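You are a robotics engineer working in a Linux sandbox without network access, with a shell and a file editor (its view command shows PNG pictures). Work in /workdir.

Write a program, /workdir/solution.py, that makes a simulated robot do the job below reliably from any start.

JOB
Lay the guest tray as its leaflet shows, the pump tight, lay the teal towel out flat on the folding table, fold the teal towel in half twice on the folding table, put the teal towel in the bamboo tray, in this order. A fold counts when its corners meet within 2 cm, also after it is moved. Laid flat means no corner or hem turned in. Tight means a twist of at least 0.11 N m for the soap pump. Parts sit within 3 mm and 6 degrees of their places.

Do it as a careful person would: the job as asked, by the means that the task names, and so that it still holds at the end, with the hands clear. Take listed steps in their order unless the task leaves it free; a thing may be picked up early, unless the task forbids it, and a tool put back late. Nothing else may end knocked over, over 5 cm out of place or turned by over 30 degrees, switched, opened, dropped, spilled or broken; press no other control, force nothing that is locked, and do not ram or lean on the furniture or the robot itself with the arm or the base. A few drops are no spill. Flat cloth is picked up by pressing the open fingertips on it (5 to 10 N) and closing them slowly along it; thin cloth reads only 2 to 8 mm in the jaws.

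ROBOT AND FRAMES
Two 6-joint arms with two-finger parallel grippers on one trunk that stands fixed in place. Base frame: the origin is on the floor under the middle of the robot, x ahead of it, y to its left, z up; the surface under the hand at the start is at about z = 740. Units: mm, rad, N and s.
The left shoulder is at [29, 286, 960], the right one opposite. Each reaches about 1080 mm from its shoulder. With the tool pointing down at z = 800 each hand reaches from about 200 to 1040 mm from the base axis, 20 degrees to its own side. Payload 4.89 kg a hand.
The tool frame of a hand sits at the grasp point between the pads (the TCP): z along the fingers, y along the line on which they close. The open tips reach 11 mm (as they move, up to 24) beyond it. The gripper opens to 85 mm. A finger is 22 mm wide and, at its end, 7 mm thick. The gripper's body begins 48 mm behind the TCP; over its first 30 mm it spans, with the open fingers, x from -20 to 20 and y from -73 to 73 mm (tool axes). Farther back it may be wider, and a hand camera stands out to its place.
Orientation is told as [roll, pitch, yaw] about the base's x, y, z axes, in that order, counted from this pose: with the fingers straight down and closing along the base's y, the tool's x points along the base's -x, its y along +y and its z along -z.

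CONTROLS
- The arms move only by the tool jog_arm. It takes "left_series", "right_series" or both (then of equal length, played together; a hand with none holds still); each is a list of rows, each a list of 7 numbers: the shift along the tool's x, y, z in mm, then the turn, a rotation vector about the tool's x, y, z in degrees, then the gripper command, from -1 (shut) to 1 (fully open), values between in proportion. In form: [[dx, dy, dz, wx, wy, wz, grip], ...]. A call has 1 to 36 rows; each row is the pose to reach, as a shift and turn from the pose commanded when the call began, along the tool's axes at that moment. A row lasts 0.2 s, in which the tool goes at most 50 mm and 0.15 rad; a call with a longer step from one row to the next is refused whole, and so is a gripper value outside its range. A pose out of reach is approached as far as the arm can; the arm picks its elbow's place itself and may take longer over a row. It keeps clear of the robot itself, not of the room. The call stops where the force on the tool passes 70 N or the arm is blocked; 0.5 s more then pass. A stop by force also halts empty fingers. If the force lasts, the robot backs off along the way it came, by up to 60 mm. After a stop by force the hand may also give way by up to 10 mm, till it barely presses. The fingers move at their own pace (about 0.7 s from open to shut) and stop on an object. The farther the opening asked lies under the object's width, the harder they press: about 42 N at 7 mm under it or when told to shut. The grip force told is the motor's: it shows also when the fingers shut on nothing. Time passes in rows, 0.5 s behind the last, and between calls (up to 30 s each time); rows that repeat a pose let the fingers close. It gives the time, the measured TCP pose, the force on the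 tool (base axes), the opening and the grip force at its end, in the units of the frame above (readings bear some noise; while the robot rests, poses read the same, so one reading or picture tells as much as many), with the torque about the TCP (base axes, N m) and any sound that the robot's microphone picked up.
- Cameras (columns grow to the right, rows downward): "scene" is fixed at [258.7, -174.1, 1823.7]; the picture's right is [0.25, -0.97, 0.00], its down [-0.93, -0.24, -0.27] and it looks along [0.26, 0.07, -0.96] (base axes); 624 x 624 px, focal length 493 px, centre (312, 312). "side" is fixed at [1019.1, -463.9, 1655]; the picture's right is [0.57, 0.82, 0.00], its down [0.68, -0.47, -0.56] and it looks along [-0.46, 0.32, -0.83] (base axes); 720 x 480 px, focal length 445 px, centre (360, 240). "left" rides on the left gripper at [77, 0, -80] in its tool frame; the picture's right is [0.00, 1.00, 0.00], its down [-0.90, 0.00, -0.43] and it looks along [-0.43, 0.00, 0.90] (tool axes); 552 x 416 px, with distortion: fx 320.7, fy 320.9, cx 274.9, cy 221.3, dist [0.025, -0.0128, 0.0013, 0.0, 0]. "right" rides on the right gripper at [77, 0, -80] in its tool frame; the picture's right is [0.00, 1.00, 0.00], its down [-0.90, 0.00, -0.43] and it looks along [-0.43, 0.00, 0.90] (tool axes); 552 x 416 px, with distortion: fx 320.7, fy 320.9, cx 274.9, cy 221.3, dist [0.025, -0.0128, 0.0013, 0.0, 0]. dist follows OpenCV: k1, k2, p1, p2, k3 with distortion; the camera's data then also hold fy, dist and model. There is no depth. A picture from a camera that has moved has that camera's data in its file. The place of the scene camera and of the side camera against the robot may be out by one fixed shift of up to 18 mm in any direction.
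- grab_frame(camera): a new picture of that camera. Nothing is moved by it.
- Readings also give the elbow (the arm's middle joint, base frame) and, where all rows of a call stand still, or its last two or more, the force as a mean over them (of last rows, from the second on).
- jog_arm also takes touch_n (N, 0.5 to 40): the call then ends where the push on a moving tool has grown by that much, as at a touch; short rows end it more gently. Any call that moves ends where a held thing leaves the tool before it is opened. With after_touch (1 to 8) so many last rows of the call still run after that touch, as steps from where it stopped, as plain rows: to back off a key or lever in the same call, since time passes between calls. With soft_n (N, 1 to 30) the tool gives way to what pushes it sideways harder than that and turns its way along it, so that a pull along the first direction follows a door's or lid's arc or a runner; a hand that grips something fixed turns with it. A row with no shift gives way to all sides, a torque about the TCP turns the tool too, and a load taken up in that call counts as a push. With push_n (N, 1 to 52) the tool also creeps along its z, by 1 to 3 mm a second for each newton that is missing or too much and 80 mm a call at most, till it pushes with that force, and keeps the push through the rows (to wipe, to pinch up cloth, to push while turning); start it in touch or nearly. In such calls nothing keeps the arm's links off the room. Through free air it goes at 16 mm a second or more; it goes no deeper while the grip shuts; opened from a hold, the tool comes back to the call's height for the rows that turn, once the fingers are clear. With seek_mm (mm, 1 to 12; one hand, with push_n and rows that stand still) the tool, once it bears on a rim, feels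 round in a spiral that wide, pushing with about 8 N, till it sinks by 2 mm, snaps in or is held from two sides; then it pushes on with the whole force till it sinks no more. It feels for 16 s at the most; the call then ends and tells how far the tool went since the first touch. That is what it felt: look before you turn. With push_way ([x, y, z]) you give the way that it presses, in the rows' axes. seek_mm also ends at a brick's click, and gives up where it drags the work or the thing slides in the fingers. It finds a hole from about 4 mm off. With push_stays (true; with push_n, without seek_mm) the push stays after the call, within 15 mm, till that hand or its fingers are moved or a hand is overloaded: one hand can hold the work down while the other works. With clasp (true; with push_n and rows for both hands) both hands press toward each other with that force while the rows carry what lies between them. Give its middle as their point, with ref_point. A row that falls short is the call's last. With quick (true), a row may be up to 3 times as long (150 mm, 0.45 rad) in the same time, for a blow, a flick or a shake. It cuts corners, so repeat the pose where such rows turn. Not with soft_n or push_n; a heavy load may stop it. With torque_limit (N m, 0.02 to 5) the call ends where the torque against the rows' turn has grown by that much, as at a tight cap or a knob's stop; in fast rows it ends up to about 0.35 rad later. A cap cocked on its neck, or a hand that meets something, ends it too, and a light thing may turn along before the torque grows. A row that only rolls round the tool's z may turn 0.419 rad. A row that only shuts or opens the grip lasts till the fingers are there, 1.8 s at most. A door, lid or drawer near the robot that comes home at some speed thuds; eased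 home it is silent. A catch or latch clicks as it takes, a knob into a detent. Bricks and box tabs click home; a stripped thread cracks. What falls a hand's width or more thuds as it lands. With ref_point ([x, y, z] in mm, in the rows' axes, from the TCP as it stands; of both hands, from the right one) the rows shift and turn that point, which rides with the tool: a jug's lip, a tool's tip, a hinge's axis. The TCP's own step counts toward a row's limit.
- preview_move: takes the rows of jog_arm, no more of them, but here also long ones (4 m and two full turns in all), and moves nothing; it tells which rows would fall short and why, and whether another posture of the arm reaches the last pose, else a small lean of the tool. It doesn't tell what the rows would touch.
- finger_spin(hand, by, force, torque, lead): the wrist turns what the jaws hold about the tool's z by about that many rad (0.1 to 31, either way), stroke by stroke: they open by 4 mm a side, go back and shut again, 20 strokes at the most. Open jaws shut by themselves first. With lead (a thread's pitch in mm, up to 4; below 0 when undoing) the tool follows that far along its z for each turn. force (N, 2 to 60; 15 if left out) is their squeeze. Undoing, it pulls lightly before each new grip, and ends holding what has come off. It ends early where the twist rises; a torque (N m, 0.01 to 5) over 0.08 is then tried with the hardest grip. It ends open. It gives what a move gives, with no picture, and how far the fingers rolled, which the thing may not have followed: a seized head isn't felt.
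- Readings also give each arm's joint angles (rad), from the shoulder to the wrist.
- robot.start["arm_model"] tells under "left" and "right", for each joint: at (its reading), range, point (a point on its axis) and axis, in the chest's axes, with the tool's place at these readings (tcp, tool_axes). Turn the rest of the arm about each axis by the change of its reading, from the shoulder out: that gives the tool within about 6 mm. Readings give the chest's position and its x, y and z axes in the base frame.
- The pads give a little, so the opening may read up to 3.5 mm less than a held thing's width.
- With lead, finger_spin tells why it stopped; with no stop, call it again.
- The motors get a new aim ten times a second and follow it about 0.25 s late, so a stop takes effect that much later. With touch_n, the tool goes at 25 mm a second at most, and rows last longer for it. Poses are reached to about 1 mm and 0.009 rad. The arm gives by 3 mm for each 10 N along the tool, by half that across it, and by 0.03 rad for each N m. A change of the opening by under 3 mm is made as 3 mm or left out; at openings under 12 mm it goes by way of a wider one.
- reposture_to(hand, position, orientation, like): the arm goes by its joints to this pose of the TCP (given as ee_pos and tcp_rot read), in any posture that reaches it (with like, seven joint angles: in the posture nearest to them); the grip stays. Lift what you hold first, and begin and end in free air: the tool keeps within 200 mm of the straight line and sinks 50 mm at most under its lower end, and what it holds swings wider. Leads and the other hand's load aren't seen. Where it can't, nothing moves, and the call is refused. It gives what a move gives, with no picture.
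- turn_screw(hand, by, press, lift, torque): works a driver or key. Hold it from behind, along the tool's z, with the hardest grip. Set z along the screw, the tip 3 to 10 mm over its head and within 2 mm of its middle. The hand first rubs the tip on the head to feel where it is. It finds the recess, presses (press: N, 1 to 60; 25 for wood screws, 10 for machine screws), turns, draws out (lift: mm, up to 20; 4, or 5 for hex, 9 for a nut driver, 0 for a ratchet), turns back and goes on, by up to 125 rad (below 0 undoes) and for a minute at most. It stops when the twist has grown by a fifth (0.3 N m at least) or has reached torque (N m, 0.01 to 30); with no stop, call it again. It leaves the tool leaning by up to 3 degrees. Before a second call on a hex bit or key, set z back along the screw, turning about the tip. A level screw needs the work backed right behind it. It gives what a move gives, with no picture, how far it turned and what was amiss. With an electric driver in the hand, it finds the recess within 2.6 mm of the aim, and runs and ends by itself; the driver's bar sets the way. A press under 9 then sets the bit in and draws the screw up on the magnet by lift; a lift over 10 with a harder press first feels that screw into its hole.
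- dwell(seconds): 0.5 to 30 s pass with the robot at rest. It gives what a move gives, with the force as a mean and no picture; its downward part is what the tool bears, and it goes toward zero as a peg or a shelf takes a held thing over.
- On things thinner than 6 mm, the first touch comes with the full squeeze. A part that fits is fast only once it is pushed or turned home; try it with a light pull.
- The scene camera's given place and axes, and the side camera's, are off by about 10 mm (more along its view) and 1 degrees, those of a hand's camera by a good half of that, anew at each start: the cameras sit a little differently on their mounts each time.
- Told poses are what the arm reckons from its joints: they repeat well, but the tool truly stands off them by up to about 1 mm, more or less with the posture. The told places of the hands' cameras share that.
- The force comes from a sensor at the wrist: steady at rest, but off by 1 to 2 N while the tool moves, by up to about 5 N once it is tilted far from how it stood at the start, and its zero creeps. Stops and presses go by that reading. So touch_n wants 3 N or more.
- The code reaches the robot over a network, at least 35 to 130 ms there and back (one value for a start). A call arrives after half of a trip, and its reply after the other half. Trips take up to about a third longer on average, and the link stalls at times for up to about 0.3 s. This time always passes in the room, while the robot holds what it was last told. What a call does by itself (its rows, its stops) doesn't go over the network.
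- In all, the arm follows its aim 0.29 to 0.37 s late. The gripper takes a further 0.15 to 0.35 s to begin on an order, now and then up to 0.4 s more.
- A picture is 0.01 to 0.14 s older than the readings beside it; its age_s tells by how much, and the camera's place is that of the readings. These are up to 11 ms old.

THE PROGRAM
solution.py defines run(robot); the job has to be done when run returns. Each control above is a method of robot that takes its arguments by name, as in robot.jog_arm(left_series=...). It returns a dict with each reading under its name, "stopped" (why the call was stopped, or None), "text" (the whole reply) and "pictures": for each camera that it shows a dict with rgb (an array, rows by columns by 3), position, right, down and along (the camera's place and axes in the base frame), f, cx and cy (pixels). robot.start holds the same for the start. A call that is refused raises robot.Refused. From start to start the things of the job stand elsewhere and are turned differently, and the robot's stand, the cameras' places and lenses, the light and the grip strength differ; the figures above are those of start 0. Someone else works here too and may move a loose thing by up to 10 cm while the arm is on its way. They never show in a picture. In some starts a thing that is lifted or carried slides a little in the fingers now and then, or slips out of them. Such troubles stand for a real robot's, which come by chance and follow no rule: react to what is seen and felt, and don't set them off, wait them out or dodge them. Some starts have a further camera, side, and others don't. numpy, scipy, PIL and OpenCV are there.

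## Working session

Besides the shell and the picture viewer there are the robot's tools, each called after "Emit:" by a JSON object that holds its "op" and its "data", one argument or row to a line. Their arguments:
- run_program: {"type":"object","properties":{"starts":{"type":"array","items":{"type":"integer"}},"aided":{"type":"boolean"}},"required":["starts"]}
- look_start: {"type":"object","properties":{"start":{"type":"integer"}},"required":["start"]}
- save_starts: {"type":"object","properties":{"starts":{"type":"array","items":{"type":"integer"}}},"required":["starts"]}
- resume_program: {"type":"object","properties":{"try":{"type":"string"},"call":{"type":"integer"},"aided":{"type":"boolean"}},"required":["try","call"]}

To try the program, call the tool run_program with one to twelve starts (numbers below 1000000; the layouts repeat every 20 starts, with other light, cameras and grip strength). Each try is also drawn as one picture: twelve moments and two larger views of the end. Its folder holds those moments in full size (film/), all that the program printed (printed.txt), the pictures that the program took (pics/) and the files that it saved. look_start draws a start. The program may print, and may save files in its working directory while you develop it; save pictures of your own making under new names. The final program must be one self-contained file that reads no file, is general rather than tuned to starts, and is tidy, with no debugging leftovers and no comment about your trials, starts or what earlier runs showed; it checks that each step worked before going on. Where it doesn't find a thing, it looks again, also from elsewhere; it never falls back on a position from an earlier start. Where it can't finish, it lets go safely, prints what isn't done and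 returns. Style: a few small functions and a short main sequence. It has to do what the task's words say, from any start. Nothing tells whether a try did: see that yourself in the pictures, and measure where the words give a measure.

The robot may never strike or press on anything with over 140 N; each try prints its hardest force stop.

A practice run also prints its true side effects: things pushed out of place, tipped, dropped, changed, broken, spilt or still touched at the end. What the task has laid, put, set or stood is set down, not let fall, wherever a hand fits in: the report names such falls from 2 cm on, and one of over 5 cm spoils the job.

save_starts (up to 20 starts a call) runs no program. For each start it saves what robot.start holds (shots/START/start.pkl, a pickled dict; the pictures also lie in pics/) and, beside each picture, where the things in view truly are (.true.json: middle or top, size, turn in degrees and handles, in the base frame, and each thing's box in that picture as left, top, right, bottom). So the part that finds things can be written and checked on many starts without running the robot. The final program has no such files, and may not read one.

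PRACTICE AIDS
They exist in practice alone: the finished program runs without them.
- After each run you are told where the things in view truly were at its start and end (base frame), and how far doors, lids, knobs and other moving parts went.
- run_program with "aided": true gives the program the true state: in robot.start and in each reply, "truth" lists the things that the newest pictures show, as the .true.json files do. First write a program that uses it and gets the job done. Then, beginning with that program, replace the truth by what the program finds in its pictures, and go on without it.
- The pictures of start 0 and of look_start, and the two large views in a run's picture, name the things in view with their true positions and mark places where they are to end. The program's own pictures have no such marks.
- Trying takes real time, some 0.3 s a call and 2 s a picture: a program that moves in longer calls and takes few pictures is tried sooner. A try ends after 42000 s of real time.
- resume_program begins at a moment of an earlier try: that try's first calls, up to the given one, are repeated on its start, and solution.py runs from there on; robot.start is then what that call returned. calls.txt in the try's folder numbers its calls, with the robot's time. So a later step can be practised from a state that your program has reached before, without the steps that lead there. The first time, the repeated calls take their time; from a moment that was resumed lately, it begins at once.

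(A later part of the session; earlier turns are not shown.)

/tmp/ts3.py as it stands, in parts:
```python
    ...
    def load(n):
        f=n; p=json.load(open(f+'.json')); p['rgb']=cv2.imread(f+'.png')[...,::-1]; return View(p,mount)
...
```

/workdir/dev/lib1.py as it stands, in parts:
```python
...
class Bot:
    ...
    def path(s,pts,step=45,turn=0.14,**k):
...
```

```bash
cd /workdir; sed -n 150,330p runs/048_start246/calls.txt | cut -c1-120 | awk '{printf "%s | ", $0} END {print ""}'; ls runs/048_start246/pics | grep png | sed -n 45,110p | tr '\n' ' '
```

```text
150 283.5 s jog_arm | 151 283.6 s grab_frame | 152 286.7 s jog_arm | 153 286.8 s grab_frame | 154 291.7 s jog_arm | 155 291.8 s grab_frame | 156 294.5 s jog_arm | 157 294.5 s grab_frame | 158 298.7 s jog_arm | 159 298.8 s grab_frame | 160 303.7 s jog_arm | 161 303.8 s grab_frame | 162 305.9 s jog_arm | 163 306.0 s grab_frame | 164 310.5 s jog_arm | 165 314.5 s jog_arm | 166 315.4 s jog_arm | 167 316.3 s jog_arm | 168 317.2 s jog_arm | 169 318.2 s jog_arm | 170 319.1 s jog_arm | 171 321.3 s jog_arm | 172 322.8 s jog_arm | 173 327.0 s jog_arm | 174 328.3 s jog_arm | 175 329.9 s jog_arm | 176 331.7 s jog_arm | 177 333.0 s jog_arm | 178 334.5 s jog_arm | 179 339.1 s jog_arm | 180 339.1 s grab_frame | 181 343.3 s jog_arm | 182 343.3 s grab_frame | 183 348.3 s jog_arm | 184 348.4 s grab_frame | 185 350.5 s jog_arm | 186 350.6 s grab_frame | 187 352.9 s jog_arm | 188 353.0 s grab_frame | 189 357.1 s jog_arm | 190 357.2 s grab_frame | 191 361.7 s jog_arm | 192 361.7 s grab_frame | 193 363.9 s jog_arm | 194 363.9 s grab_frame | 195 368.5 s jog_arm | 196 372.7 s jog_arm | 197 374.8 s jog_arm | 198 376.4 s jog_arm | 199 377.7 s jog_arm | 200 378.8 s jog_arm | 201 380.2 s jog_arm | 202 381.3 s jog_arm | 203 387.4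 s jog_arm | 204 387.4 s grab_frame | 205 387.5 s grab_frame | 206 390.3 s jog_arm | 207 390.4 s grab_frame | 208 390.5 s grab_frame | 209 393.1 s jog_arm | 210 395.9 s jog_arm | 211 395.9 s grab_frame | 212 400.1 s jog_arm | 213 400.2 s grab_frame | 214 404.5 s jog_arm | 215 404.6 s grab_frame | 216 406.7 s jog_arm | 217 406.8 s grab_frame | 218 413.8 s jog_arm | 219 413.9 s grab_frame | 220 418.4 s jog_arm | 221 418.5 s grab_frame | 222 419.6 s jog_arm | 223 421.0 s jog_arm | 224 421.9 s jog_arm | 225 422.9 s jog_arm | 226 423.8 s jog_arm | 227 424.7 s jog_arm | 228 425.6 s jog_arm | 229 425.7 s grab_frame | 230 425.8 s grab_frame | 231 426.7 s jog_arm | 232 426.8 s grab_frame | 233 426.9 s grab_frame | 234 427.9 s jog_arm | 235 427.9 s grab_frame | 236 428.9 s jog_arm | 237 428.9 s grab_frame | 238 429.9 s jog_arm | 239 430.0 s grab_frame | 240 430.9 s jog_arm | 241 431.0 s grab_frame | 242 431.9 s jog_arm | 243 432.0 s grab_frame | 244 433.0 s jog_arm | 245 433.0 s grab_frame | 246 434.0 s jog_arm | 247 434.0 s grab_frame | 248 435.0 s jog_arm | 249 437.9 s jog_arm | 250 438.0 s grab_frame | 251 438.9 s jog_arm | 252 441.1 s jog_arm | 253 441.1 s grab_frame | 254 442.1 s jog_arm | 255 445.0 s jog_arm | 256 445.3 s grab_frame | 257 451.0 s jog_arm | 258 453.3 s jog_arm | 259 453.4 s grab_frame | 260 455.6 s jog_arm | 261 458.5 s jog_arm | 262 458.6 s grab_frame | 263 460.8 s jog_arm | 264 460.8 s grab_frame | 265 465.0 s jog_arm | 266 465.0 s grab_frame | 267 469.4 s jog_arm | 268 469.5 s grab_frame | 269 470.6 s jog_arm | 270 470.7 s grab_frame | 271 477.1 s jog_arm | 272 477.1 s grab_frame | 273 481.7 s jog_arm | 274 481.8 s grab_frame | 275 486.3 s jog_arm | 276 490.6 s jog_arm | 277 491.5 s jog_arm | 278 492.4 s jog_arm | 279 493.3 s jog_arm | 280 494.3 s jog_arm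 | 281 495.3 s jog_arm | 282 497.3 s jog_arm | 283 498.8 s jog_arm | 284 501.6 s jog_arm | 285 506.2 s jog_arm | 286 507.7 s jog_arm | 287 509.2 s jog_arm | 288 515.9 s jog_arm | 289 516.0 s grab_frame | 290 518.2 s jog_arm | 291 518.2 s grab_frame | 292 525.0 s jog_arm | 293 525.0 s grab_frame | 294 532.2 s jog_arm | 295 532.3 s grab_frame | 296 534.2 s jog_arm | 297 538.5 s jog_arm | 298 540.7 s jog_arm | 299 542.2 s jog_arm | 300 547.7 s jog_arm | 301 548.6 s jog_arm | 302 549.7 s jog_arm | 303 551.3 s jog_arm | 304 554.8 s jog_arm | 305 559.3 s jog_arm | 306 560.6 s jog_arm | 307 562.1 s jog_arm | 308 563.5 s jog_arm | 309 564.6 s jog_arm | 310 569.3 s jog_arm | 311 569.4 s grab_frame | 312 569.5 s grab_frame | 313 571.2 s jog_arm | 314 571.3 s grab_frame | 315 571.4 s grab_frame | 316 574.0 s jog_arm | 317 576.7 s jog_arm | 318 576.8 s grab_frame | 319 581.0 s jog_arm | 320 581.0 s grab_frame | 321 586.0 s jog_arm | 322 589.3 s jog_arm | 323 589.4 s grab_frame | 324 591.5 s jog_arm | 325 591.6 s grab_frame | 326 597.1 s jog_arm | 327 597.2 s grab_frame | 328 604.4 s jog_arm | 329 604.4 s grab_frame | 330 606.4 s jog_arm | 
220_right.png 222_right.png 224_right.png 226_right.png 228_right.png 230_right.png 241_left.png 242_right.png 245_left.png 246_right.png 249_right.png 251_right.png 253_right.png 255_right.png 258_right.png 260_right.png 268_left.png 269_right.png 271_left.png 272_right.png 274_right.png 276_right.png 278_right.png 280_right.png 282_right.png 284_right.png 286_right.png 290_left.png 293_left.png 296_left.png 299_left.png 302_right.png 304_right.png 307_right.png 309_right.png 311_right.png 313_right.png 315_right.png 331_right.png 334_right.png 336_right.png 338_right.png 355_left.png 356_right.png 358_left.png 359_right.png 363_right.png 365_right.png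 368_left.png 370_left.png 372_left.png 374_left.png 390_right.png 392_right.png 410_right.png 412_right.png 415_right.png 417_right.png 419_left.png 420_right.png 422_left.png 423_right.png 425_left.png 426_right.png 440_left.png 441_right.png 
```

```bash
cd /workdir; cat src/d_rig.py; cat src/z_main.py
```

```text
# ---------------------------------------------------------------- the arms

CAMERA = np.array([77.0, 0.0, -80.0])
SIDE = {"left": 1, "right": -1}
OTHER = {"left": "right", "right": "left"}
SHOULDER = {hand: np.array([60.0, 420.0 * SIDE[hand]]) for hand in HANDS}
PARK = {hand: np.array([600.0, 550.0 * SIDE[hand], 1250.0]) for hand in HANDS}
CLEAR = TABLE + 190


def spare_reach(hand, point):
    """How much farther out than point the hand reaches with the tool pointing down."""
    return 925 - (point[..., 2] - TABLE) ** 2 / 1400 - norm(point[..., :2] - SHOULDER[hand], axis=-1)


def nearer_hand(point):
    return "left" if point[1] > 0 else "right"


def swing(hand, point):
    """The tool's yaw at point when the wrist is in the middle of its range."""
    way = point[:2] - SHOULDER[hand]
    return bearing(way) + SIDE[hand] * np.arcsin(min(140 / norm(way), 1))


def tip_reach(opening):
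    """How far the fingertips stand beyond the TCP at this opening."""
    return 24 - 13 * (opening / 85) ** 2.2


def split_axes(axes, near):
    """Tool axes as a lean (rotation vector about x and y) and a yaw close to near."""
    normal = np.cross(-UP, axes[:, 2])
    lean = unit(normal) * np.arctan2(norm(normal), -axes[2, 2])
    return np.r_[lean[:2], wrap(bearing(-turn(-lean) @ axes[:, 0]), near=near)]


def view_pose(target, distance, yaw=0.0, lean=0.0):
    """The tool pose from which the camera sees target above the fingers."""
    axes = tool_axes(yaw, lean)
    return target - axes @ (distance * unit([-0.2, 0, 0.98]) + CAMERA), axes


class Rig:
    """The robot, its latest readings and what it has found out about its cameras and the table."""

    def __init__(self, robot):
        self.robot, self.state = robot, robot.start
        self.opening = {hand: 85.0 for hand in HANDS}
        self.mount = {hand: np.zeros(6) for hand in HANDS}
        self.places, self.dazzled, self.load = {}, [], None
        self.bare = self.free = self.spot = None

    def jog(self, **arguments):
        """Tells whether the move ended at a touch that was asked for; any other stop is trouble."""
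        self.state = self.robot.jog_arm(**arguments)
        stopped = self.state["stopped"]
        if stopped and ("left the tool" in stopped or not {"touch_n", "torque_limit", "seek_mm"} & set(arguments)):
            raise Trouble(stopped)
        return bool(stopped)

    def steps(self, hand, steps, **options):
        """Plays shifts and turns given in the tool's own axes."""
        return self.jog(**{hand + "_series": [[*step, self.opening[hand] / 42.5 - 1] for step in steps]}, **options)

    def position(self, hand):
        return np.array(self.state[hand + "_ee_pos"], float)

    def axes(self, hand):
        return tool_axes(*self.state[hand + "_tcp_rot"][::-1])

    def yaw(self, hand):
        """The tool's yaw as the joints give it, not wrapped round."""
        joints = self.state[hand + "_joint angles"]
        return SIDE[hand] * (joints[6] - joints[0])

    def width(self, hand):
        return self.state[hand + "_gripper_width"]

    def twisting(self, hand):
        return self.state[hand + "_ft_torque"][2]

    def look(self, hand):
        picture = self.robot.grab_frame(camera=hand)["pictures"][hand]
        return View(picture, self.mount[hand], shut=self.width(hand) < 40)

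    def plan(self, stages, pace):
        """Poses in small steps through stages, each a dict of hand: (position, axes); None keeps a value."""
        hands = list(stages[0])
        now = np.array([np.r_[self.position(hand), split_axes(self.axes(hand), self.yaw(hand))] for hand in hands])
        steps = []
        for stage in stages:
            goal = now.copy()
            for row, hand in zip(goal, hands):
                position, axes = stage[hand]
                row[:3] = row[:3] if position is None else position
                row[3:] = row[3:] if axes is None else split_axes(axes, swing(hand, row))
                row[5] = np.clip(row[5], swing(hand, row) - 3, swing(hand, row) + 3)
            way = goal - now
            count = max(norm(way[:, :3], axis=1).max() / pace, norm(way[:, 3:], axis=1).max() / 0.11, 1)
            steps += list(np.linspace(now, goal, int(np.ceil(count)) + 1)[1:])
            now = goal
        return {hand: [(s[k, :3], turn(at(s[k, 3:], 0)) @ tool_axes(s[k, 5])) for s in steps]
                for k, hand in enumerate(hands)}

    def rows(self, hand, poses):
        position, axes = self.position(hand), self.axes(hand)
        return [[*(p - position) @ axes, *Rotation.from_matrix(axes.T @ a).as_rotvec(degrees=True),
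                 self.opening[hand] / 42.5 - 1] for p, a in poses]

    def follow(self, *stages, pace=45, **options):
        """Moves through the stages; tells whether a touch ended the move."""
        plan = self.plan(stages, pace)
        for first in range(0, len(next(iter(plan.values()))), 36):
            series = {hand + "_series": self.rows(hand, plan[hand][first:first + 36]) for hand in plan}
            if self.jog(**series, **options):
                return True
        return False

    def move(self, hand, position=None, axes=None, **options):
        return self.follow({hand: (position, axes)}, **options)

    def shift(self, hand, way, **options):
        return self.move(hand, self.position(hand) + way, **options)

    def settle(self, hand, position, axes, depth=0.0):
        """Works off the error of the point at this depth along the tool."""
        for _ in range(5):
            now, frame = self.position(hand), self.axes(hand)
            miss = position - now + depth * (axes - frame)[:, 2]
            twist = Rotation.from_matrix(frame.T @ axes).as_rotvec()[2]
            if norm(miss) > 15:
                raise Trouble("the arm does not get there")
            if norm(miss[:2]) < 0.35 and abs(miss[2]) < 1 and abs(twist) < 0.006:
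                break
            self.move(hand, now + 0.6 * miss, frame @ turn(UP * 0.6 * twist))

    def grip(self, hand, opening, **options):
        self.opening[hand] = opening
        self.steps(hand, np.zeros((1, 6)), **options)
        return self.width(hand)

    def fly(self, hand, position, axes):
        """Goes up, across and down to a pose."""
        now = self.position(hand)
        high = max(min(now[2], position[2]), CLEAR)
        self.follow({hand: (at(now, max(now[2], high)), None)},
                    {hand: (at(position, max(position[2], high)), axes)}, {hand: (position, axes)})

    def park(self, hand):
        if norm(self.position(hand) - PARK[hand]) > 20:
            self.fly(hand, PARK[hand], tool_axes())

    def travel(self, hand, position, axes):
        self.park(OTHER[hand])
        self.fly(hand, position, axes)

    def glance(self, hand, target, distance, yaw=0.0, lean=0.0):
        """A picture of target from this hand (the other if this one is overexposed), aslant if it is far."""
        position, axes = view_pose(target, distance, yaw, lean)
        if self.dazzled == [hand] and spare_reach(OTHER[hand], position) > -260:
            hand = OTHER[hand]
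        back = at(unit(SHOULDER[hand] - position[:2]), 0) * max(0, 10 + 250 * lean - spare_reach(hand, position))
        camera = position + axes @ CAMERA
        axes = turn(np.cross(unit(target - camera), unit(target - camera - back))) @ axes
        self.opening[hand] = 85
        with suppress(self.robot.Refused):
            self.travel(hand, camera + back - axes @ CAMERA, axes)
        return self.look(hand)


# ---------------------------------------------------------------- the job

PATIENCE = 6500.0  # seconds after which no further try is begun


def attempt(rig, tries, recover, step, *arguments):
    """Repeats a step until it has worked, freeing the hands after each trouble; tells whether it did."""
    for _ in range(tries):
        if rig.state["time_s"] > PATIENCE:
            break
        try:
            step(rig, *arguments)
            return True
        except Exception as trouble:
            note("trouble", step.__name__, repr(trouble), __import__("traceback").format_exc() if not isinstance(trouble, Trouble) else "")
            print("Trouble:", trouble)
            with suppress(Exception):
                recover(rig)
    return False


def run(robot):
    rig = Rig(robot)
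    ways = [(carrier,), (carrier,), (carrier, True), (nearer_hand,), (carrier, False, 20), (nearer_hand, True, 20)]
    targets = [([BOTTLE, DISH, SOAP], 330), ([BOTTLE, DISH, SOAP], 390), ([TRAY], 430)]
    limits = np.linspace(16.5, 19.5, 26)
    steps = [("finding the things", 6, free_hands, survey, cycle(targets)),
             ("the bottle in its pocket", 12, free_hands, lay_part, BOTTLE_PART, cycle(ways)),
             ("the pump tight on the bottle", 16, free_hands, mount_pump),
             ("the dish in its pocket", 12, free_hands, lay_part, DISH_PART, cycle(ways)),
             ("the soap in the dish", 12, free_hands, lay_part, SOAP_PART, cycle(ways)),
             ("the towel folded and in the tray", len(limits), put_down_towel, fold_and_stow, iter(limits))]
    while steps and attempt(rig, *steps[0][1:]):
        note("done", steps[0][0])
        steps.pop(0)
    with suppress(Trouble, robot.Refused):
        for hand in HANDS:
            rig.park(hand)
    print("Not done: " + "; ".join(step[0] for step in steps) if steps else "The job is done.")
```

```bash
cd /workdir; cat src/f_parts.py; cat src/e_survey.py
```

```text
# ---------------------------------------------------------------- bottle, dish and soap

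Part = namedtuple("Part", "shape place rim grip")
BOTTLE_PART = Part(BOTTLE, (110.9, 60, 5), 15, 62)
DISH_PART = Part(DISH, (110.9, -42, 5), 15, 34)
SOAP_PART = Part(SOAP, (110.9, -42, 27), 5, 30)
ABOVE = TABLE + 120


def free_spot(rig, hands):
    """The roomiest spot of bare table that these hands reach."""
    cells = np.insert(CELLS, 2, CLEAR + 50, axis=2)
    spare = np.min([spare_reach(hand, cells) for hand in hands], 0)
    worth = room(rig.bare) - 0.03 * abs(CELLS[..., 1]) + np.minimum(spare - 20, 0)
    worth -= 0.5 * (CELLS[..., 0] - far_limit(rig) + 110).clip(0)
    return CELLS[np.unravel_index(worth.argmax(), worth.shape)]


def let_go(rig, hand):
    rig.grip(hand, min(85, rig.width(hand) + 16))
    rig.move(hand, at(rig.position(hand), max(rig.position(hand)[2] + 60, CLEAR)))


def set_aside(rig, hand, tipped=False):
    """Puts what the hand holds on a free spot that both hands reach; tipped turns the camera's side of it up."""
    spot = free_spot(rig, HANDS)
    axes = tool_axes(SIDE[hand] * np.pi / 2, 1.1) if tipped else tool_axes(rig.yaw(hand))
    position = at(spot - 35 * axes[:2, 2], ABOVE)
    rig.travel(hand, position, axes)
    rig.places[rig.load] = np.r_[spot, TABLE, rig.places[rig.load][3:]]
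    rig.move(hand, at(position, TABLE + 10), touch_n=4)
    let_go(rig, hand)


def free_hands(rig):
    """Sets down whatever is still held, lifts both hands clear and looks over the table."""
    for hand in HANDS:
        with suppress(Trouble, rig.robot.Refused):
            if rig.load and rig.opening[hand] == 0 and rig.width(hand) > 2:
                set_aside(rig, hand)
        let_go(rig, hand)
    overview(rig)


def squeeze(rig, hand, width):
    """Shuts the fingers on a thing of this width."""
    if abs(rig.grip(hand, 0) - width + 1) > 3:
        note("width", rig.width(hand), width)
        rig.grip(hand, min(85, width + 20))
        raise Trouble("the fingers did not close on the thing")


def close_on(rig, hand, position, axes, width, slack=0.0):
    """Lowers the open hand round a thing of this width, to within slack of position, and grips it."""
    rig.opening[hand] = min(85, width + 22)
    rig.travel(hand, position - max(45, ABOVE - position[2]) * axes[:, 2], axes)
    if rig.move(hand, position, axes, touch_n=6):
        short = (position - rig.position(hand)) @ axes[:, 2] + 3
        if short > slack + 3:
            raise Trouble("the fingers met something on their way down")
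        position = position - short * axes[:, 2]
    rig.settle(hand, position, axes)
    squeeze(rig, hand, width)


def insert(rig, hand, part):
    """Lowers the held part into its place, feeling for it if it meets the rim."""
    tray = rig.places[TRAY.name]
    seat, axes = placed(part.place, tray) + UP * part.grip, tool_axes(tray[3] + np.pi / 2)
    rig.travel(hand, at(seat, CLEAR), axes)
    rig.move(hand, seat + UP * (part.rim + 25), axes)
    if not rig.move(hand, seat + UP * (part.rim + 3), axes, touch_n=6):
        rig.settle(hand, seat + UP * (part.rim + 3), axes, part.grip)
        rig.shift(hand, -UP * (part.rim + 12), touch_n=6)
    note("inserted", part.shape.name, rig.position(hand) - seat)
    if part.rim > 10 and rig.position(hand)[2] > seat[2] + 7:
        rig.steps(hand, np.zeros((3, 6)), push_n=10, seek_mm=4)
        note("sought", rig.position(hand) - seat, rig.state["stopped"])
    if rig.position(hand)[2] > seat[2] + 12:
        rig.move(hand, at(seat, CLEAR))
        rig.places[part.shape.name][3] = tray[3]
        set_aside(rig, hand)
        raise Trouble(f"the {part.shape.name} did not go into its place")
    rig.places[part.shape.name] = np.r_[placed(part.place, tray), tray[3]]
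    let_go(rig, hand)


def is_seated(rig, part):
    """Whether what shows of the part over the rim is in its place; the soap is also brighter than its well."""
    tray = view_tray(rig)
    showing = part.shape._replace(size=np.subtract(part.shape.size, UP * part.rim))
    if part.shape is SOAP:
        showing = showing._replace(colour=lambda r, g, b: SOAP.colour(r, g, b) + 0.5 * r)
    goal = np.r_[placed(part.place, tray) + UP * part.rim, tray[3]]
    pose, share = fit_pose(close_views(rig, "right", goal[:3] + UP * showing.size[2]), showing, goal, 1)
    note("seated", part.shape.name, (pose - goal) * [1, 1, 1, 57.3], share)
    rig.places[part.shape.name] = (pose + goal) / 2 - np.r_[UP * part.rim, 0]
    return share > 0.5 and norm(pose[:2] - goal[:2]) < 2.5 and pose[2] < goal[2] + 4 and abs(pose[3] - goal[3]) < 0.08


def carrier(point):
    """The hand that takes a thing from point: the right one if it reaches that far."""
    return "right" if spare_reach("right", at(point, CLEAR)) > 10 else "left"


def upright_grip(part, pose, crosswise):
    """Height, width and tool axes of a grip, in the part's frame."""
    yaw = wrap(pose[3], np.pi / 2 if part.shape is BOTTLE else np.pi) - pose[3]
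    return part.grip, part.shape.size[crosswise], tool_axes(yaw if crosswise else yaw + np.pi / 2)


def toppled_grip(shape, top_ahead, reverse):
    """Likewise for a toppled part, with the camera on the side of its top, or else on the other."""
    return max(shape.size[2] - 14, 30), shape.size[1], tool_axes(np.pi * (top_ahead != reverse), 0 if reverse else -0.2)


def lift_part(rig, part, choose_hand=carrier, other_way=False, aside=0):
    """Lifts the part; gives the hand if it can set the part in as it holds it, or else puts it on a free spot."""
    hand, shape, pose = locate(rig, part.shape, choose_hand)
    lying = shape is not part.shape
    height, width, axes = (toppled_grip(shape, top_is_ahead(rig, hand, shape, pose), other_way) if lying
                           else upright_grip(part, pose, other_way))
    too_far = spare_reach(hand, at(placed(part.place, rig.places[TRAY.name]), CLEAR)) < 10
    ready = not (lying or other_way or aside or too_far or norm(pose[4:]) > 0.05)
    slack = 0 if ready else max(shape.size[2] - height + tip_reach(width) - 14, 0)
    frame = axes_of([*pose[:4], *pose[4:].clip(-0.3, 0.3)])
    close_on(rig, hand, placed(UP * height + aside * axes[:, 0], pose), frame @ axes, width, slack)
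    rig.move(hand, at(pose, CLEAR))
    return hand if ready else set_aside(rig, hand, tipped=lying and not other_way)


def lay_part(rig, part, ways):
    """Brings a part to its place in the bamboo tray; ways gives the hand and grip that each try begins with."""
    rig.load = part.shape.name
    view_tray(rig)
    hand = lift_part(rig, part, *next(ways)) or lift_part(rig, part) or lift_part(rig, part)
    if hand:
        insert(rig, hand, part)
    if not (hand and is_seated(rig, part)):
        raise Trouble(f"the {part.shape.name} does not sit in its place")


# ---------------------------------------------------------------- finding things

def far_limit(rig):
    """How far ahead the table is free of the leaflet, which stands behind the bamboo tray."""
    return rig.places.get(TRAY.name, [np.inf])[0] + 175


def lookouts(near):
    """Places to look at: near first, then the whole table."""
    spots = [np.array(spot, float) for spot in product((430, 680), (-520, -180, 160, 500))]
    return [at(spot, TABLE + 20) for spot in [near, *sorted(spots, key=lambda spot: norm(spot - near[:2]))]]


def search(rig, shape, *others):
    """A rough pose of the shape, or of one of its other looks, wherever it is on the table."""
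    guess = rig.places.get(shape.name)
    for lean, spot in product((0.1, -0.3), lookouts(np.array([550.0, 0.0]) if guess is None else guess)):
        view = rig.glance(nearer_hand(spot), spot, 430, 0, lean)
        for look in (shape, *others):
            pose = detect([view], look, TABLE + 2 * (shape is not TRAY), far_limit(rig) + 50)
            if pose is not None:
                return pose
    raise Trouble(f"the {shape.name} is not to be seen")


def overview(rig):
    """Pictures that cover the table; notes where it is bare."""
    views = []
    for pitch in (0.33, -0.1):
        rig.opening = {hand: 85.0 for hand in HANDS}
        rig.follow({hand: (at(rig.position(hand), max(rig.position(hand)[2], CLEAR)), None) for hand in HANDS},
                   {hand: (np.array([610, 265 * SIDE[hand], 1270]), tool_axes(0, pitch)) for hand in HANDS})
        views += [rig.look(hand) for hand in HANDS if rig.dazzled != [hand]]
    for hand, ahead in product(rig.dazzled, (400, 650)):
        views.append(rig.glance(hand, at((ahead, 240 * SIDE[hand]), TABLE), 600, 0, 0.05))
    rig.bare = bare_table(views)
    return views


def measure_camera(rig, hand, shapes, distance):
    """Finds how the hand's camera really sits, from pictures of things taken from several sides."""
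    poses = np.array([rig.places[shape.name] for shape in shapes])
    target = at(poses.mean(0), TABLE + 20)
    rig.mount[hand][:] = 0
    views = [rig.glance(hand, target, distance * share, yaw, lean)
             for yaw, lean, share in ((-1.2, 0, 1), (0, -0.2, 0.95), (0, 0.2, 0.7), (1.2, 0, 1), (np.pi / 2, 0.1, 0.7))]
    found = [thing for thing in zip(shapes, poses) if sum(seeming_pose(view, *thing) is not None for view in views) > 1]
    poses, share = calibrate(views, found) if found else ([], 0)
    note("calibration", hand, share, rig.mount[hand] * [1, 1, 1, 1000, 1000, 1000], len(found))
    if share < 0.45 or norm(rig.mount[hand][3:]) > 0.08:
        rig.mount[hand][:] = 0
        raise Trouble(f"the {hand} camera's pictures do not agree")
    rig.places.update({shape.name: pose for (shape, _), pose in zip(found, poses)})


def survey(rig, targets):
    """Finds the trays' things and the bare table, and measures both hand cameras, the left one on the next target."""
    views = overview(rig)
    for shape in (TRAY, BOTTLE, DISH, SOAP):
        pose = detect(views, shape, TABLE + 4 * (shape is not TRAY), far_limit(rig) + 50)
        rig.places[shape.name] = search(rig, shape) if pose is None else pose
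    measure_camera(rig, "right", [TRAY], 430)
    measure_camera(rig, "left", *next(targets))
    rig.places["pump"] = rig.places[DISH.name]
    rig.dazzled = [hand for hand, view in zip(HANDS, views) if np.median(view.rgb) > 210]
    if rig.dazzled:
        overview(rig)


def close_views(rig, hand, target):
    return [rig.glance(hand, target, 240, 0, lean) for lean in (-0.3, 0.15)][::-1]


def locate(rig, shape, choose_hand):
    """The hand that is to take a part, and the part's shape and pose as it rests, from two close pictures."""
    for _ in range(4):
        guess = rig.places[shape.name]
        hand = choose_hand(guess)
        look, pose, share = fit_part(close_views(rig, hand, guess[:3] + UP * shape.size[2]), shape, guess)
        note("locate", shape.name, hand, look.size, pose, share)
        rig.places[shape.name] = pose[:4] if share > 0.5 else search(rig, shape, *toppled(shape))
        if share > 0.5 and norm(pose[:2] - guess[:2]) < 50 and choose_hand(pose) == hand:
            return hand, look, pose
    raise Trouble(f"the {shape.name} is not seen well enough to be gripped")


def top_is_ahead(rig, hand, shape, pose):
    """Whether a toppled part's top is toward its x: of its two ends, the top has more to be seen on it."""
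    face = np.insert(table_grid((0, 0), 36, 2), 0, 50, axis=2) * shape.size / 100 + UP * shape.size[2] / 2

    def detail(end):
        view = rig.glance(hand, pose[:3], 280, pose[3] + np.pi * (end > 0), -0.5)
        return norm(view.sample(slopes(view), view.project(placed(face * [end, 1, 1], pose))), axis=2).mean()

    return detail(1) > detail(-1)


def view_tray(rig):
    """Takes the bamboo tray's pose anew."""
    for _ in range(3):
        tray = rig.places[TRAY.name]
        views = [rig.glance("right", placed([ahead, 0, 20], tray), distance, tray[3] + yaw, lean)
                 for ahead, distance, yaw, lean in ((90, 280, 0, -0.25), (60, 300, np.pi / 2, 0))]
        pose, share = fit_pose(views, TRAY, tray)
        note("tray", pose, share)
        rig.places[TRAY.name] = pose if share > 0.6 else search(rig, TRAY)
        if share > 0.6:
            return pose
    raise Trouble("the bamboo tray is not seen well enough")
```

```bash
cd /workdir; python3 - <<'E'
import json,glob,os
for f in sorted(glob.glob('runs/048_start246/pics/*.json')):
    n=int(os.path.basename(f)[:3])
    if 225<=n<=340:
        d=json.load(open(f))
        print(os.path.basename(f), [round(x) for x in d['position']], [round(x,2) for x in d['along']], [round(x,2) for x in d['right']])
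E
python3 - <<'E'
from PIL import Image
import glob,os
fs=[f for f in sorted(glob.glob('/workdir/runs/048_start246/pics/*.png')) if 249<=int(os.path.basename(f)[:3])<=315]
from PIL import ImageDraw
W=Image.new('RGB',(6*276,4*208))
for i,f in enumerate(fs[:24]):
    im=Image.open(f).convert('RGB').resize((276,208)); ImageDraw.Draw(im).text((2,2),os.path.basename(f),fill=(255,255,0)); W.paste(im,((i%6)*276,(i//6)*208))
W.save('/tmp/m246.png'); print(len(fs))
E
```

```text
226_right.json [537, -311, 1054] [-0.18, 0.4, -0.9] [-0.92, -0.4, 0.0]
228_right.json [227, 245, 995] [0.63, 0.11, -0.77] [-0.24, 0.97, -0.06]
230_right.json [297, 337, 1007] [0.29, -0.0, -0.96] [-0.0, 1.0, -0.0]
241_left.json [564, 265, 1371] [0.11, -0.0, -0.99] [-0.0, 1.0, -0.0]
242_right.json [564, -264, 1371] [0.12, -0.0, -0.99] [0.0, 1.0, -0.0]
245_left.json [525, 264, 1343] [0.52, 0.0, -0.85] [-0.0, 1.0, 0.0]
246_right.json [526, -265, 1343] [0.51, 0.0, -0.86] [-0.0, 1.0, 0.0]
249_right.json [428, -294, 1013] [0.59, 0.25, -0.77] [-0.4, 0.92, -0.01]
251_right.json [537, -311, 1054] [-0.18, 0.4, -0.9] [-0.91, -0.41, 0.0]
253_right.json [227, 244, 994] [0.64, 0.11, -0.76] [-0.24, 0.97, -0.07]
255_right.json [297, 339, 1008] [0.29, 0.0, -0.96] [0.0, 1.0, 0.0]
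258_right.json [460, 289, 962] [-0.77, 0.24, -0.59] [-0.3, -0.95, 0.0]
260_right.json [239, 279, 1009] [0.25, 0.37, -0.9] [-0.88, 0.46, -0.06]
268_left.json [524, 549, 1330] [0.43, 0.0, -0.9] [-0.0, 1.0, 0.0]
269_right.json [232, 284, 997] [0.3, 0.33, -0.89] [-0.82, 0.56, -0.06]
271_left.json [524, 549, 1330] [0.43, 0.0, -0.9] [-0.0, 1.0, 0.0]
272_right.json [232, 284, 997] [0.3, 0.33, -0.89] [-0.82, 0.56, -0.06]
274_right.json [232, 284, 997] [0.3, 0.33, -0.89] [-0.82, 0.56, -0.06]
276_right.json [232, 284, 997] [0.3, 0.33, -0.89] [-0.82, 0.56, -0.06]
278_right.json [232, 284, 997] [0.3, 0.33, -0.89] [-0.82, 0.56, -0.06]
280_right.json [232, 284, 997] [0.3, 0.33, -0.89] [-0.82, 0.56, -0.06]
282_right.json [232, 284, 997] [0.3, 0.33, -0.89] [-0.82, 0.56, -0.06]
284_right.json [232, 284, 997] [0.3, 0.33, -0.89] [-0.82, 0.56, -0.06]
286_right.json [232, 284, 997] [0.3, 0.33, -0.89] [-0.82, 0.56, -0.06]
290_left.json [394, 182, 1197] [0.34, 0.0, -0.94] [-0.0, 1.0, 0.0]
293_left.json [595, 164, 1190] [0.34, -0.0, -0.94] [-0.0, 1.0, -0.0]
296_left.json [387, 500, 1188] [0.34, 0.0, -0.94] [-0.0, 1.0, -0.0]
299_left.json [637, 499, 1188] [0.34, 0.0, -0.94] [-0.0, 1.0, -0.0]
302_right.json [252, -279, 1139] [0.68, -0.0, -0.73] [0.0, 1.0, 0.0]
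304_right.json [429, -293, 1012] [0.58, 0.26, -0.77] [-0.4, 0.92, 0.01]
307_right.json [537, -309, 1056] [-0.16, 0.39, -0.91] [-0.92, -0.39, -0.0]
309_right.json [214, 228, 998] [0.62, 0.13, -0.77] [-0.3, 0.95, -0.08]
311_right.json [215, 231, 998] [0.62, 0.13, -0.78] [-0.29, 0.95, -0.07]
313_right.json [462, 291, 957] [-0.77, 0.24, -0.59] [-0.3, -0.95, 0.01]
315_right.json [241, 281, 1010] [0.25, 0.37, -0.9] [-0.88, 0.47, -0.05]
331_right.json [443, 188, 973] [0.68, 0.0, -0.73] [-0.0, 1.0, 0.0]
334_right.json [546, 188, 1002] [0.29, -0.0, -0.96] [-0.0, 1.0, -0.01]
336_right.json [729, 135, 956] [-0.77, 0.25, -0.59] [-0.3, -0.95, -0.0]
338_right.json [387, 244, 956] [0.77, -0.24, -0.59] [0.3, 0.95, -0.0]
28
```

View /tmp/m246.png

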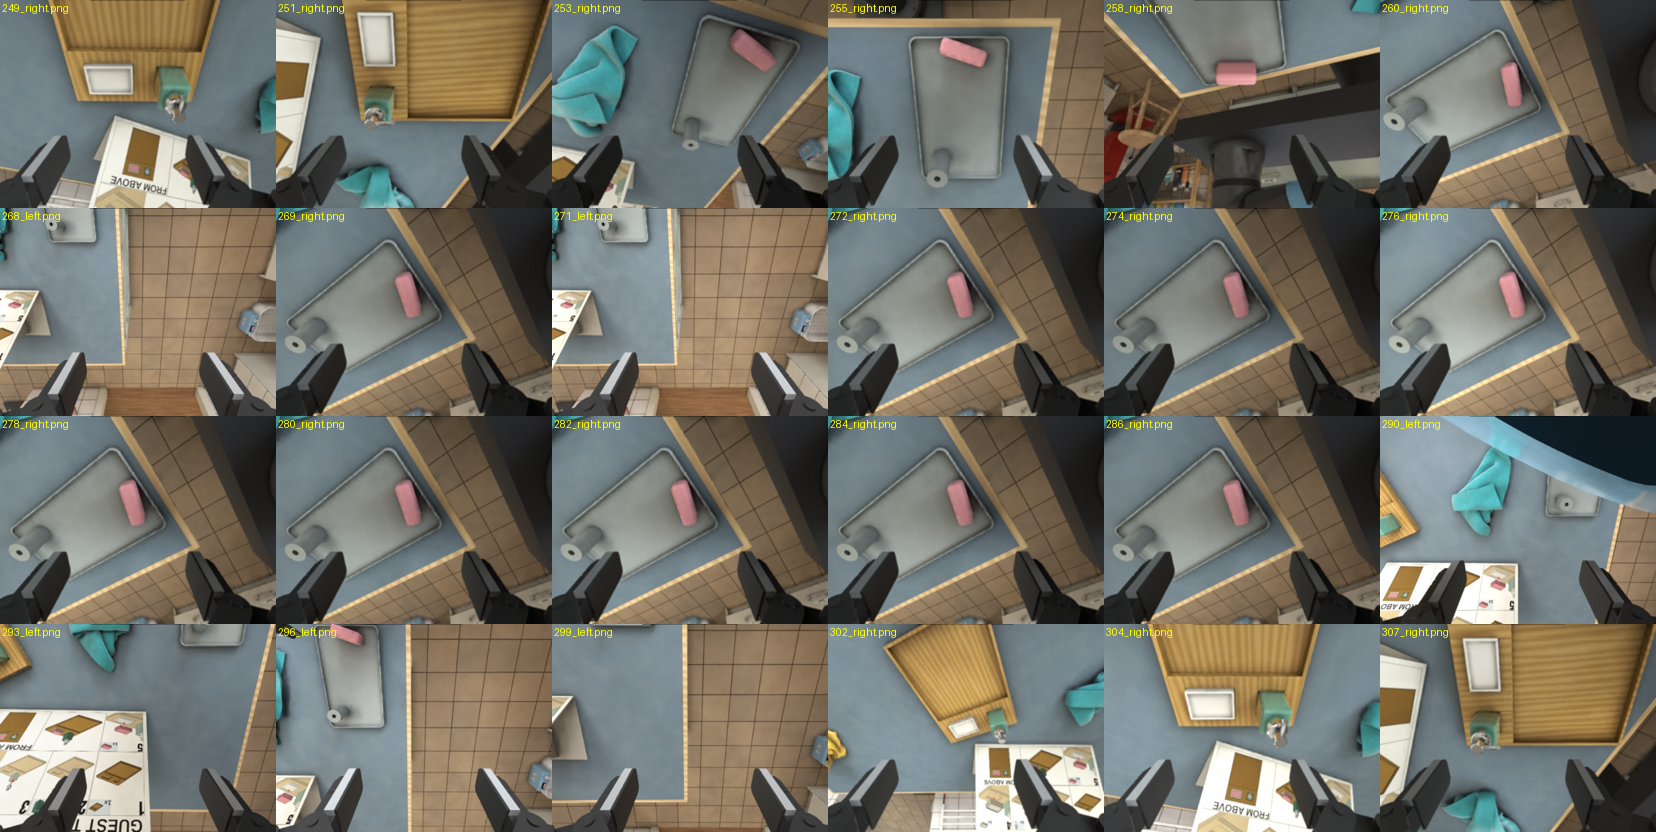

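```bash
cd /workdir; cat dev/build.sh; cat dev/logs.sh; ls dev; cat src/a_base.py; cat src/c_table.py
```

```text
#!/bin/bash
# no argument: final program; "full": all sources plus aids; else: sources without main, aids and the files
cd /workdir
if [ "$1" = full ]; then cat src/*.py dev/dbg.py dev/rec.py dev/full.py "${@:2}" > solution.py
elif [ -n "$1" ]; then cat $(ls src/*.py | grep -v z_main) dev/dbg.py "$@" > solution.py
else python3 dev/final.py > solution.py; fi
python3 -c "import ast;ast.parse(open('/workdir/solution.py').read())"
#!/bin/bash
# usage: logs.sh RUN [egrep pattern] [width]
for d in $(ls -d /workdir/runs/$1_start* | sort -V); do echo "== ${d##*/}"; grep -v "^{" $d/log.txt | grep -E "${2:-.}" | cut -c1-${3:-150}; done
build.sh
colors.py
crop.py
dbg.py
ds.py
e1.py
e10.py
e11.py
e12.py
e13.py
e2.py
e3.py
e4.py
e5.py
e6.py
e7.py
e8.py
e9.py
ed.py
fa.py
fb.py
fc.py
fd.py
fe.py
ff.py
ff2.py
fg.py
fh.py
fi.py
final.py
fj.py
fk.py
fl.py
folds.py
folds2.py
full.py
lib0.py
lib1.py
lint.py
logs.sh
montage.py
plot.py
pumps.py
rec.py
show.sh
solution_046.py
t_cal.py
t_cal2.py
t_cal3.py
t_cal4.py
t_cal5.py
t_cal6.py
t_corner.py
t_det.py
t_det2.py
t_det3.py
t_f1.py
t_held.py
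t_held2.py
t_held3.py
t_held4.py
t_lay.py
t_map.py
t_pd.py
t_pocket.py
t_pump.py
t_pump2.py
t_pv.py
t_shape.py
t_sp10.py
t_sp2.py
t_sp3.py
t_sp4.py
t_sp5.py
t_sp6.py
t_sp7.py
t_sp8.py
t_sp9.py
t_spout.py
t_tr.py
t_v.py
t_v2.py
truth_table.py
tw.py
"""Lays the guest tray, flattens and folds the teal towel, and puts it in the bamboo tray."""
from collections import namedtuple
from contextlib import suppress
from itertools import combinations, cycle, product

import cv2
import numpy as np
from numpy.linalg import norm
from scipy import ndimage
from scipy.optimize import least_squares
from scipy.spatial.transform import Rotation

HANDS = ("left", "right")
TABLE = 740.0
UP = np.array([0.0, 0.0, 1.0])


class Trouble(Exception):
    """A step did not work."""


# ---------------------------------------------------------------- geometry

def unit(v):
    return np.asarray(v, float) / max(norm(v), 1e-9)


def at(xy, z):
    return np.array([xy[0], xy[1], z], float)


def heading(angle):
    return np.array([np.cos(angle), np.sin(angle)])


def bearing(v):
    return np.arctan2(v[1], v[0])


def across(v):
    return np.array([-v[1], v[0]])


def wrap(angle, period=2 * np.pi, near=0.0):
    return (angle - near + period / 2) % period - period / 2 + near


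def turn(vector):
    return Rotation.from_rotvec(vector).as_matrix()


def tool_axes(yaw=0.0, pitch=0.0, roll=0.0):
    return Rotation.from_euler("xyz", [roll, pitch, yaw]).as_matrix() @ np.diag([-1.0, 1.0, -1.0])


def axes_of(pose):
    """A pose is x, y, z of a thing's foot, its yaw and, if it leans, its pitch and roll."""
    return Rotation.from_euler("ZYX", [*pose[3:], 0, 0][:3]).as_matrix()


def placed(points, pose):
    """Points of a thing's own frame in the base frame."""
    return np.asarray(points, float) @ axes_of(pose).T + pose[:3]


# ---------------------------------------------------------------- the table top

CELL = 4.0
CELLS = table_grid((650, 0), 720, CELL)


def tints(view):
    """Each pixel's log red/green, log blue/green and log brightness."""
    red, green, blue = np.log(cv2.GaussianBlur(view.rgb, (0, 0), 1.0) + 4).transpose(2, 0, 1)
    return np.dstack([red - green, blue - green, green])


def table_tint(tint):
    """The commonest bluish grey among these tints."""
    span = np.arange(-0.35, 0.36, 0.01)
    counts = np.histogram2d(tint[:, 0], tint[:, 1], [span, span])[0] * (span[None, 1:] > span[1:, None])
    best = span[list(peaks(ndimage.gaussian_filter(counts, 2), 5, 1)[0])] + 0.005
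    return np.median(tint[norm(tint[:, :2] - best, axis=1) < 0.05], 0)


def bare_cells(view):
    """The cells in which this picture shows the bare table."""
    pixels = view.project(np.insert(CELLS, 2, TABLE, axis=2))
    tint, seen = view.sample(tints(view), pixels), view.sample(view.clear, pixels) > 0.99
    tint -= table_tint(tint[seen])
    blue = ndimage.uniform_filter(tint[..., 1] - tint[..., 0], 3)
    green = ndimage.uniform_filter(tint[..., 1] + tint[..., 0], 3)
    return seen & (blue > -0.09) & (blue < 0.2) & (abs(green) < 0.16) & (tint[..., 2] < 0.35) & (tint[..., 2] > -0.7)


def bare_table(views):
    """The largest stretch of bare table in these pictures."""
    cells = ndimage.binary_opening(np.any([bare_cells(view) for view in views], 0), iterations=2)
    labels, count = ndimage.label(cells)
    return labels == 1 + np.argmax(np.bincount(labels.ravel(), minlength=count + 2)[1:])


def room(cells):
    """Each cell's distance from the nearest cell that is not among cells."""
    return ndimage.distance_transform_edt(cells) * CELL
```

```bash
cd /workdir; python3 - <<'E'
import json,glob,os
from PIL import Image, ImageDraw
fs=[f for f in sorted(glob.glob('/workdir/runs/048_start246/pics/*.png')) if 331<=int(os.path.basename(f)[:3])<=392]
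W=Image.new('RGB',(6*276,3*208))
for i,f in enumerate(fs[:18]):
    d=json.load(open(f[:-3]+'json'))
    print(os.path.basename(f), [round(x) for x in d['position']], [round(x,2) for x in d['along']])
    im=Image.open(f).convert('RGB').resize((276,208)); ImageDraw.Draw(im).text((2,2),os.path.basename(f),fill=(255,255,0)); W.paste(im,((i%6)*276,(i//6)*208))
W.save('/tmp/m246.png'); print(len(fs))
E
```

```text
331_right.png [443, 188, 973] [0.68, 0.0, -0.73]
334_right.png [546, 188, 1002] [0.29, -0.0, -0.96]
336_right.png [729, 135, 956] [-0.77, 0.25, -0.59]
338_right.png [387, 244, 956] [0.77, -0.24, -0.59]
355_left.png [563, 265, 1371] [0.11, -0.0, -0.99]
356_right.png [565, -264, 1372] [0.11, -0.0, -0.99]
358_left.png [525, 265, 1342] [0.52, 0.0, -0.86]
359_right.png [525, -265, 1344] [0.51, 0.0, -0.86]
363_right.png [430, -293, 1012] [0.59, 0.26, -0.77]
365_right.png [537, -310, 1055] [-0.18, 0.39, -0.9]
368_left.png [442, 188, 974] [0.67, 0.0, -0.74]
370_left.png [547, 187, 1002] [0.29, 0.0, -0.96]
372_left.png [621, 361, 955] [-0.27, -0.76, -0.59]
374_left.png [496, 22, 956] [0.27, 0.76, -0.59]
390_right.png [255, -67, 974] [0.68, -0.0, -0.73]
392_right.png [358, -68, 1002] [0.29, 0.0, -0.96]
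16
```

View /tmp/m246.png

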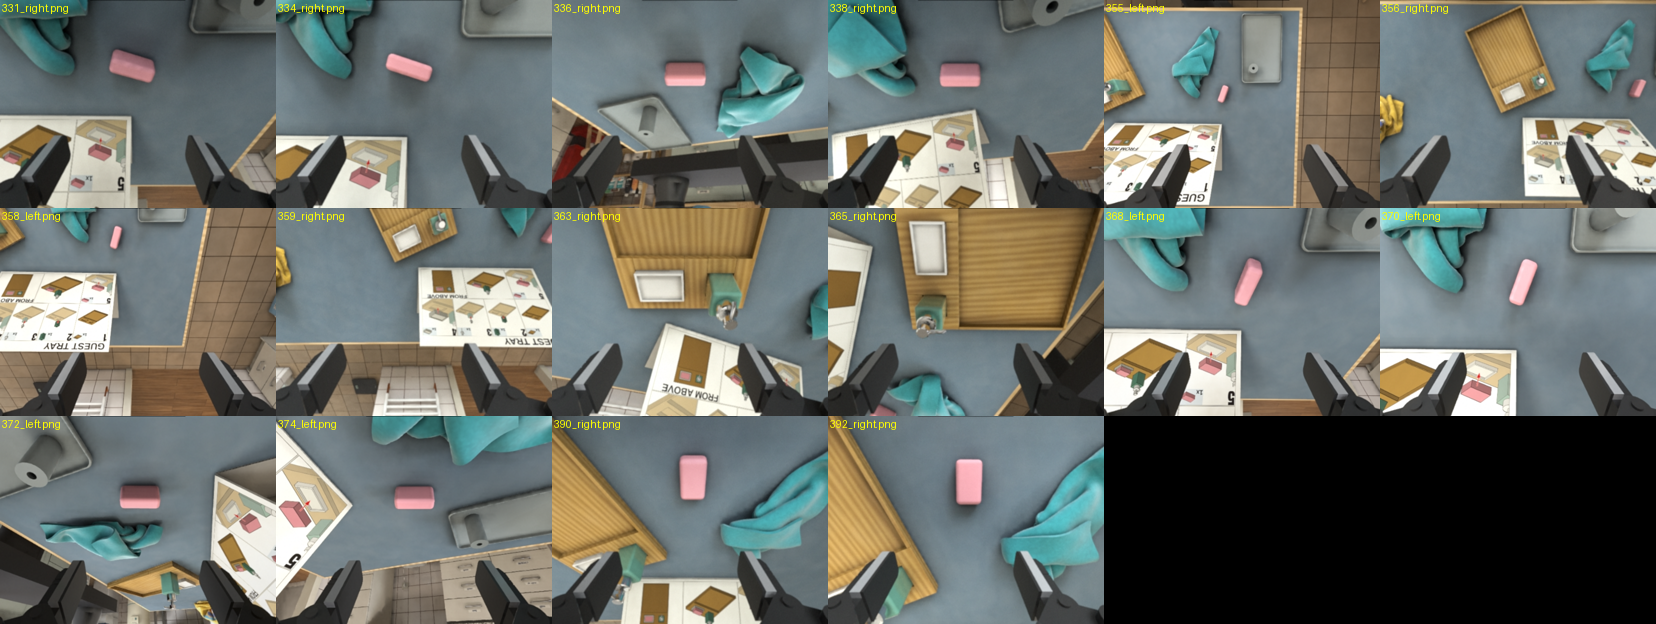

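```bash
cd /workdir; cp solution.py dev/solution_048.py; cat > solution.py <<'E'
def run(robot):
    print(robot.start["text"])
    for cam in ("scene", "side", "right", "left"):
        try:
            robot.grab_frame(camera=cam)
        except Exception as e:
            print(e)
E
```

```text
(no output)
```

Emit:
{"op": "resume_program", "data": {
  "try": "048_start246",
  "call": 305
}}

```text
start 246: the program ran to its end; ended at 560 s after 4 calls; force stops 0; side effects: guest soap is still touched; picture: runs/049_start246/film.png
truly, at the start (base frame, mm): bamboo tray middle [458.0, -281.0, 750.0], turned -67.0 degrees; square soap bottle middle [471.0, 373.0, 788.0], turned -90.0 degrees; soap dish middle [386.0, 338.0, 757.0], turned -90.0 degrees; guest soap middle [309.0, 337.0, 755.0], turned -90.0 degrees; soap pump middle [463.0, 303.0, 801.0], turned -90.0 degrees; teal towel middle [455.0, 84.0, 761.0], its own corners [[472.0, 89.0, 743.0], [575.0, 89.0, 754.0], [423.0, 119.0, 780.0], [326.0, 177.0, 743.0]], 24% lying open; folding table top [640.0, -230.0, 740.0], turned -90.0 degrees; bamboo tray top [416.0, -299.0, 745.0], turned -67.0 degrees; guest tray leaflet middle [772.0, -28.0, 873.0], turned -91.0 degrees; soap things tray middle [391.0, 338.0, 773.0], turned -90.0 degrees
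truly, at the end (base frame, mm): bamboo tray middle [458.0, -281.0, 750.0], turned -67.0 degrees; square soap bottle middle [536.0, -182.0, 789.0], turned -69.0 degrees; soap dish middle [577.0, -276.0, 758.0], turned -66.0 degrees; guest soap middle [559.0, 189.0, 761.0], turned 160.0 degrees; soap pump middle [528.0, -185.0, 818.0], turned -69.0 degrees; teal towel middle [455.0, 84.0, 761.0], its own corners [[472.0, 89.0, 743.0], [575.0, 89.0, 754.0], [423.0, 119.0, 780.0], [326.0, 177.0, 743.0]], 24% lying open; folding table top [640.0, -230.0, 740.0], turned -90.0 degrees; bamboo tray top [416.0, -299.0, 745.0], turned -67.0 degrees; soap things tray middle [391.0, 338.0, 773.0], turned -90.0 degrees; guest tray leaflet middle [772.0, -28.0, 873.0], turned -91.0 degrees
time_s: 559.3
left_ee_pos: [600.0, 550.5, 1250.2]
left_tcp_rot: [0.003, 0.001, 0.0]
left_wrist_force: [0.2, -0.4, 0.0]
left_ft_torque: [0.08, 0.09, 0.0]
left_gripper_width: 85.1
left_grasp_force: 0.0
left_joint angles: [-0.478, 0.15, 0.0, 1.131, 1.281, 1.576, -0.48]
left_elbow: [120.1, 443.1, 1380.1]
right_ee_pos: [558.0, 187.9, 772.6]
right_tcp_rot: [0.004, 0.002, -1.921]
right_wrist_force: [-1.1, 0.3, -1.3]
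right_ft_torque: [-0.04, -0.15, 0.01]
right_gripper_width: 64.0
right_grasp_force: 19.5
right_joint angles: [0.714, 0.92, 0.0, 1.196, 2.119, 1.573, 2.635]
right_elbow: [311.1, -193.0, 1216.9]
right joints allow a turn about the tool's z of: [0.349, -5.585]
chest position: [-0.0, -0.0, 960.1]
chest axes: [[1.0, 0.0, 0.0], [0.0, 1.0, 0.0], [0.0, 0.0, 1.0]]
hardest press of base, trunk or arm so far: 34 N
stops so far: 1
stopped in row 3 (right hand): the force on the tool changed by as much as was asked; the commanded pose now lies on the row's line, as far along as the tool got
```

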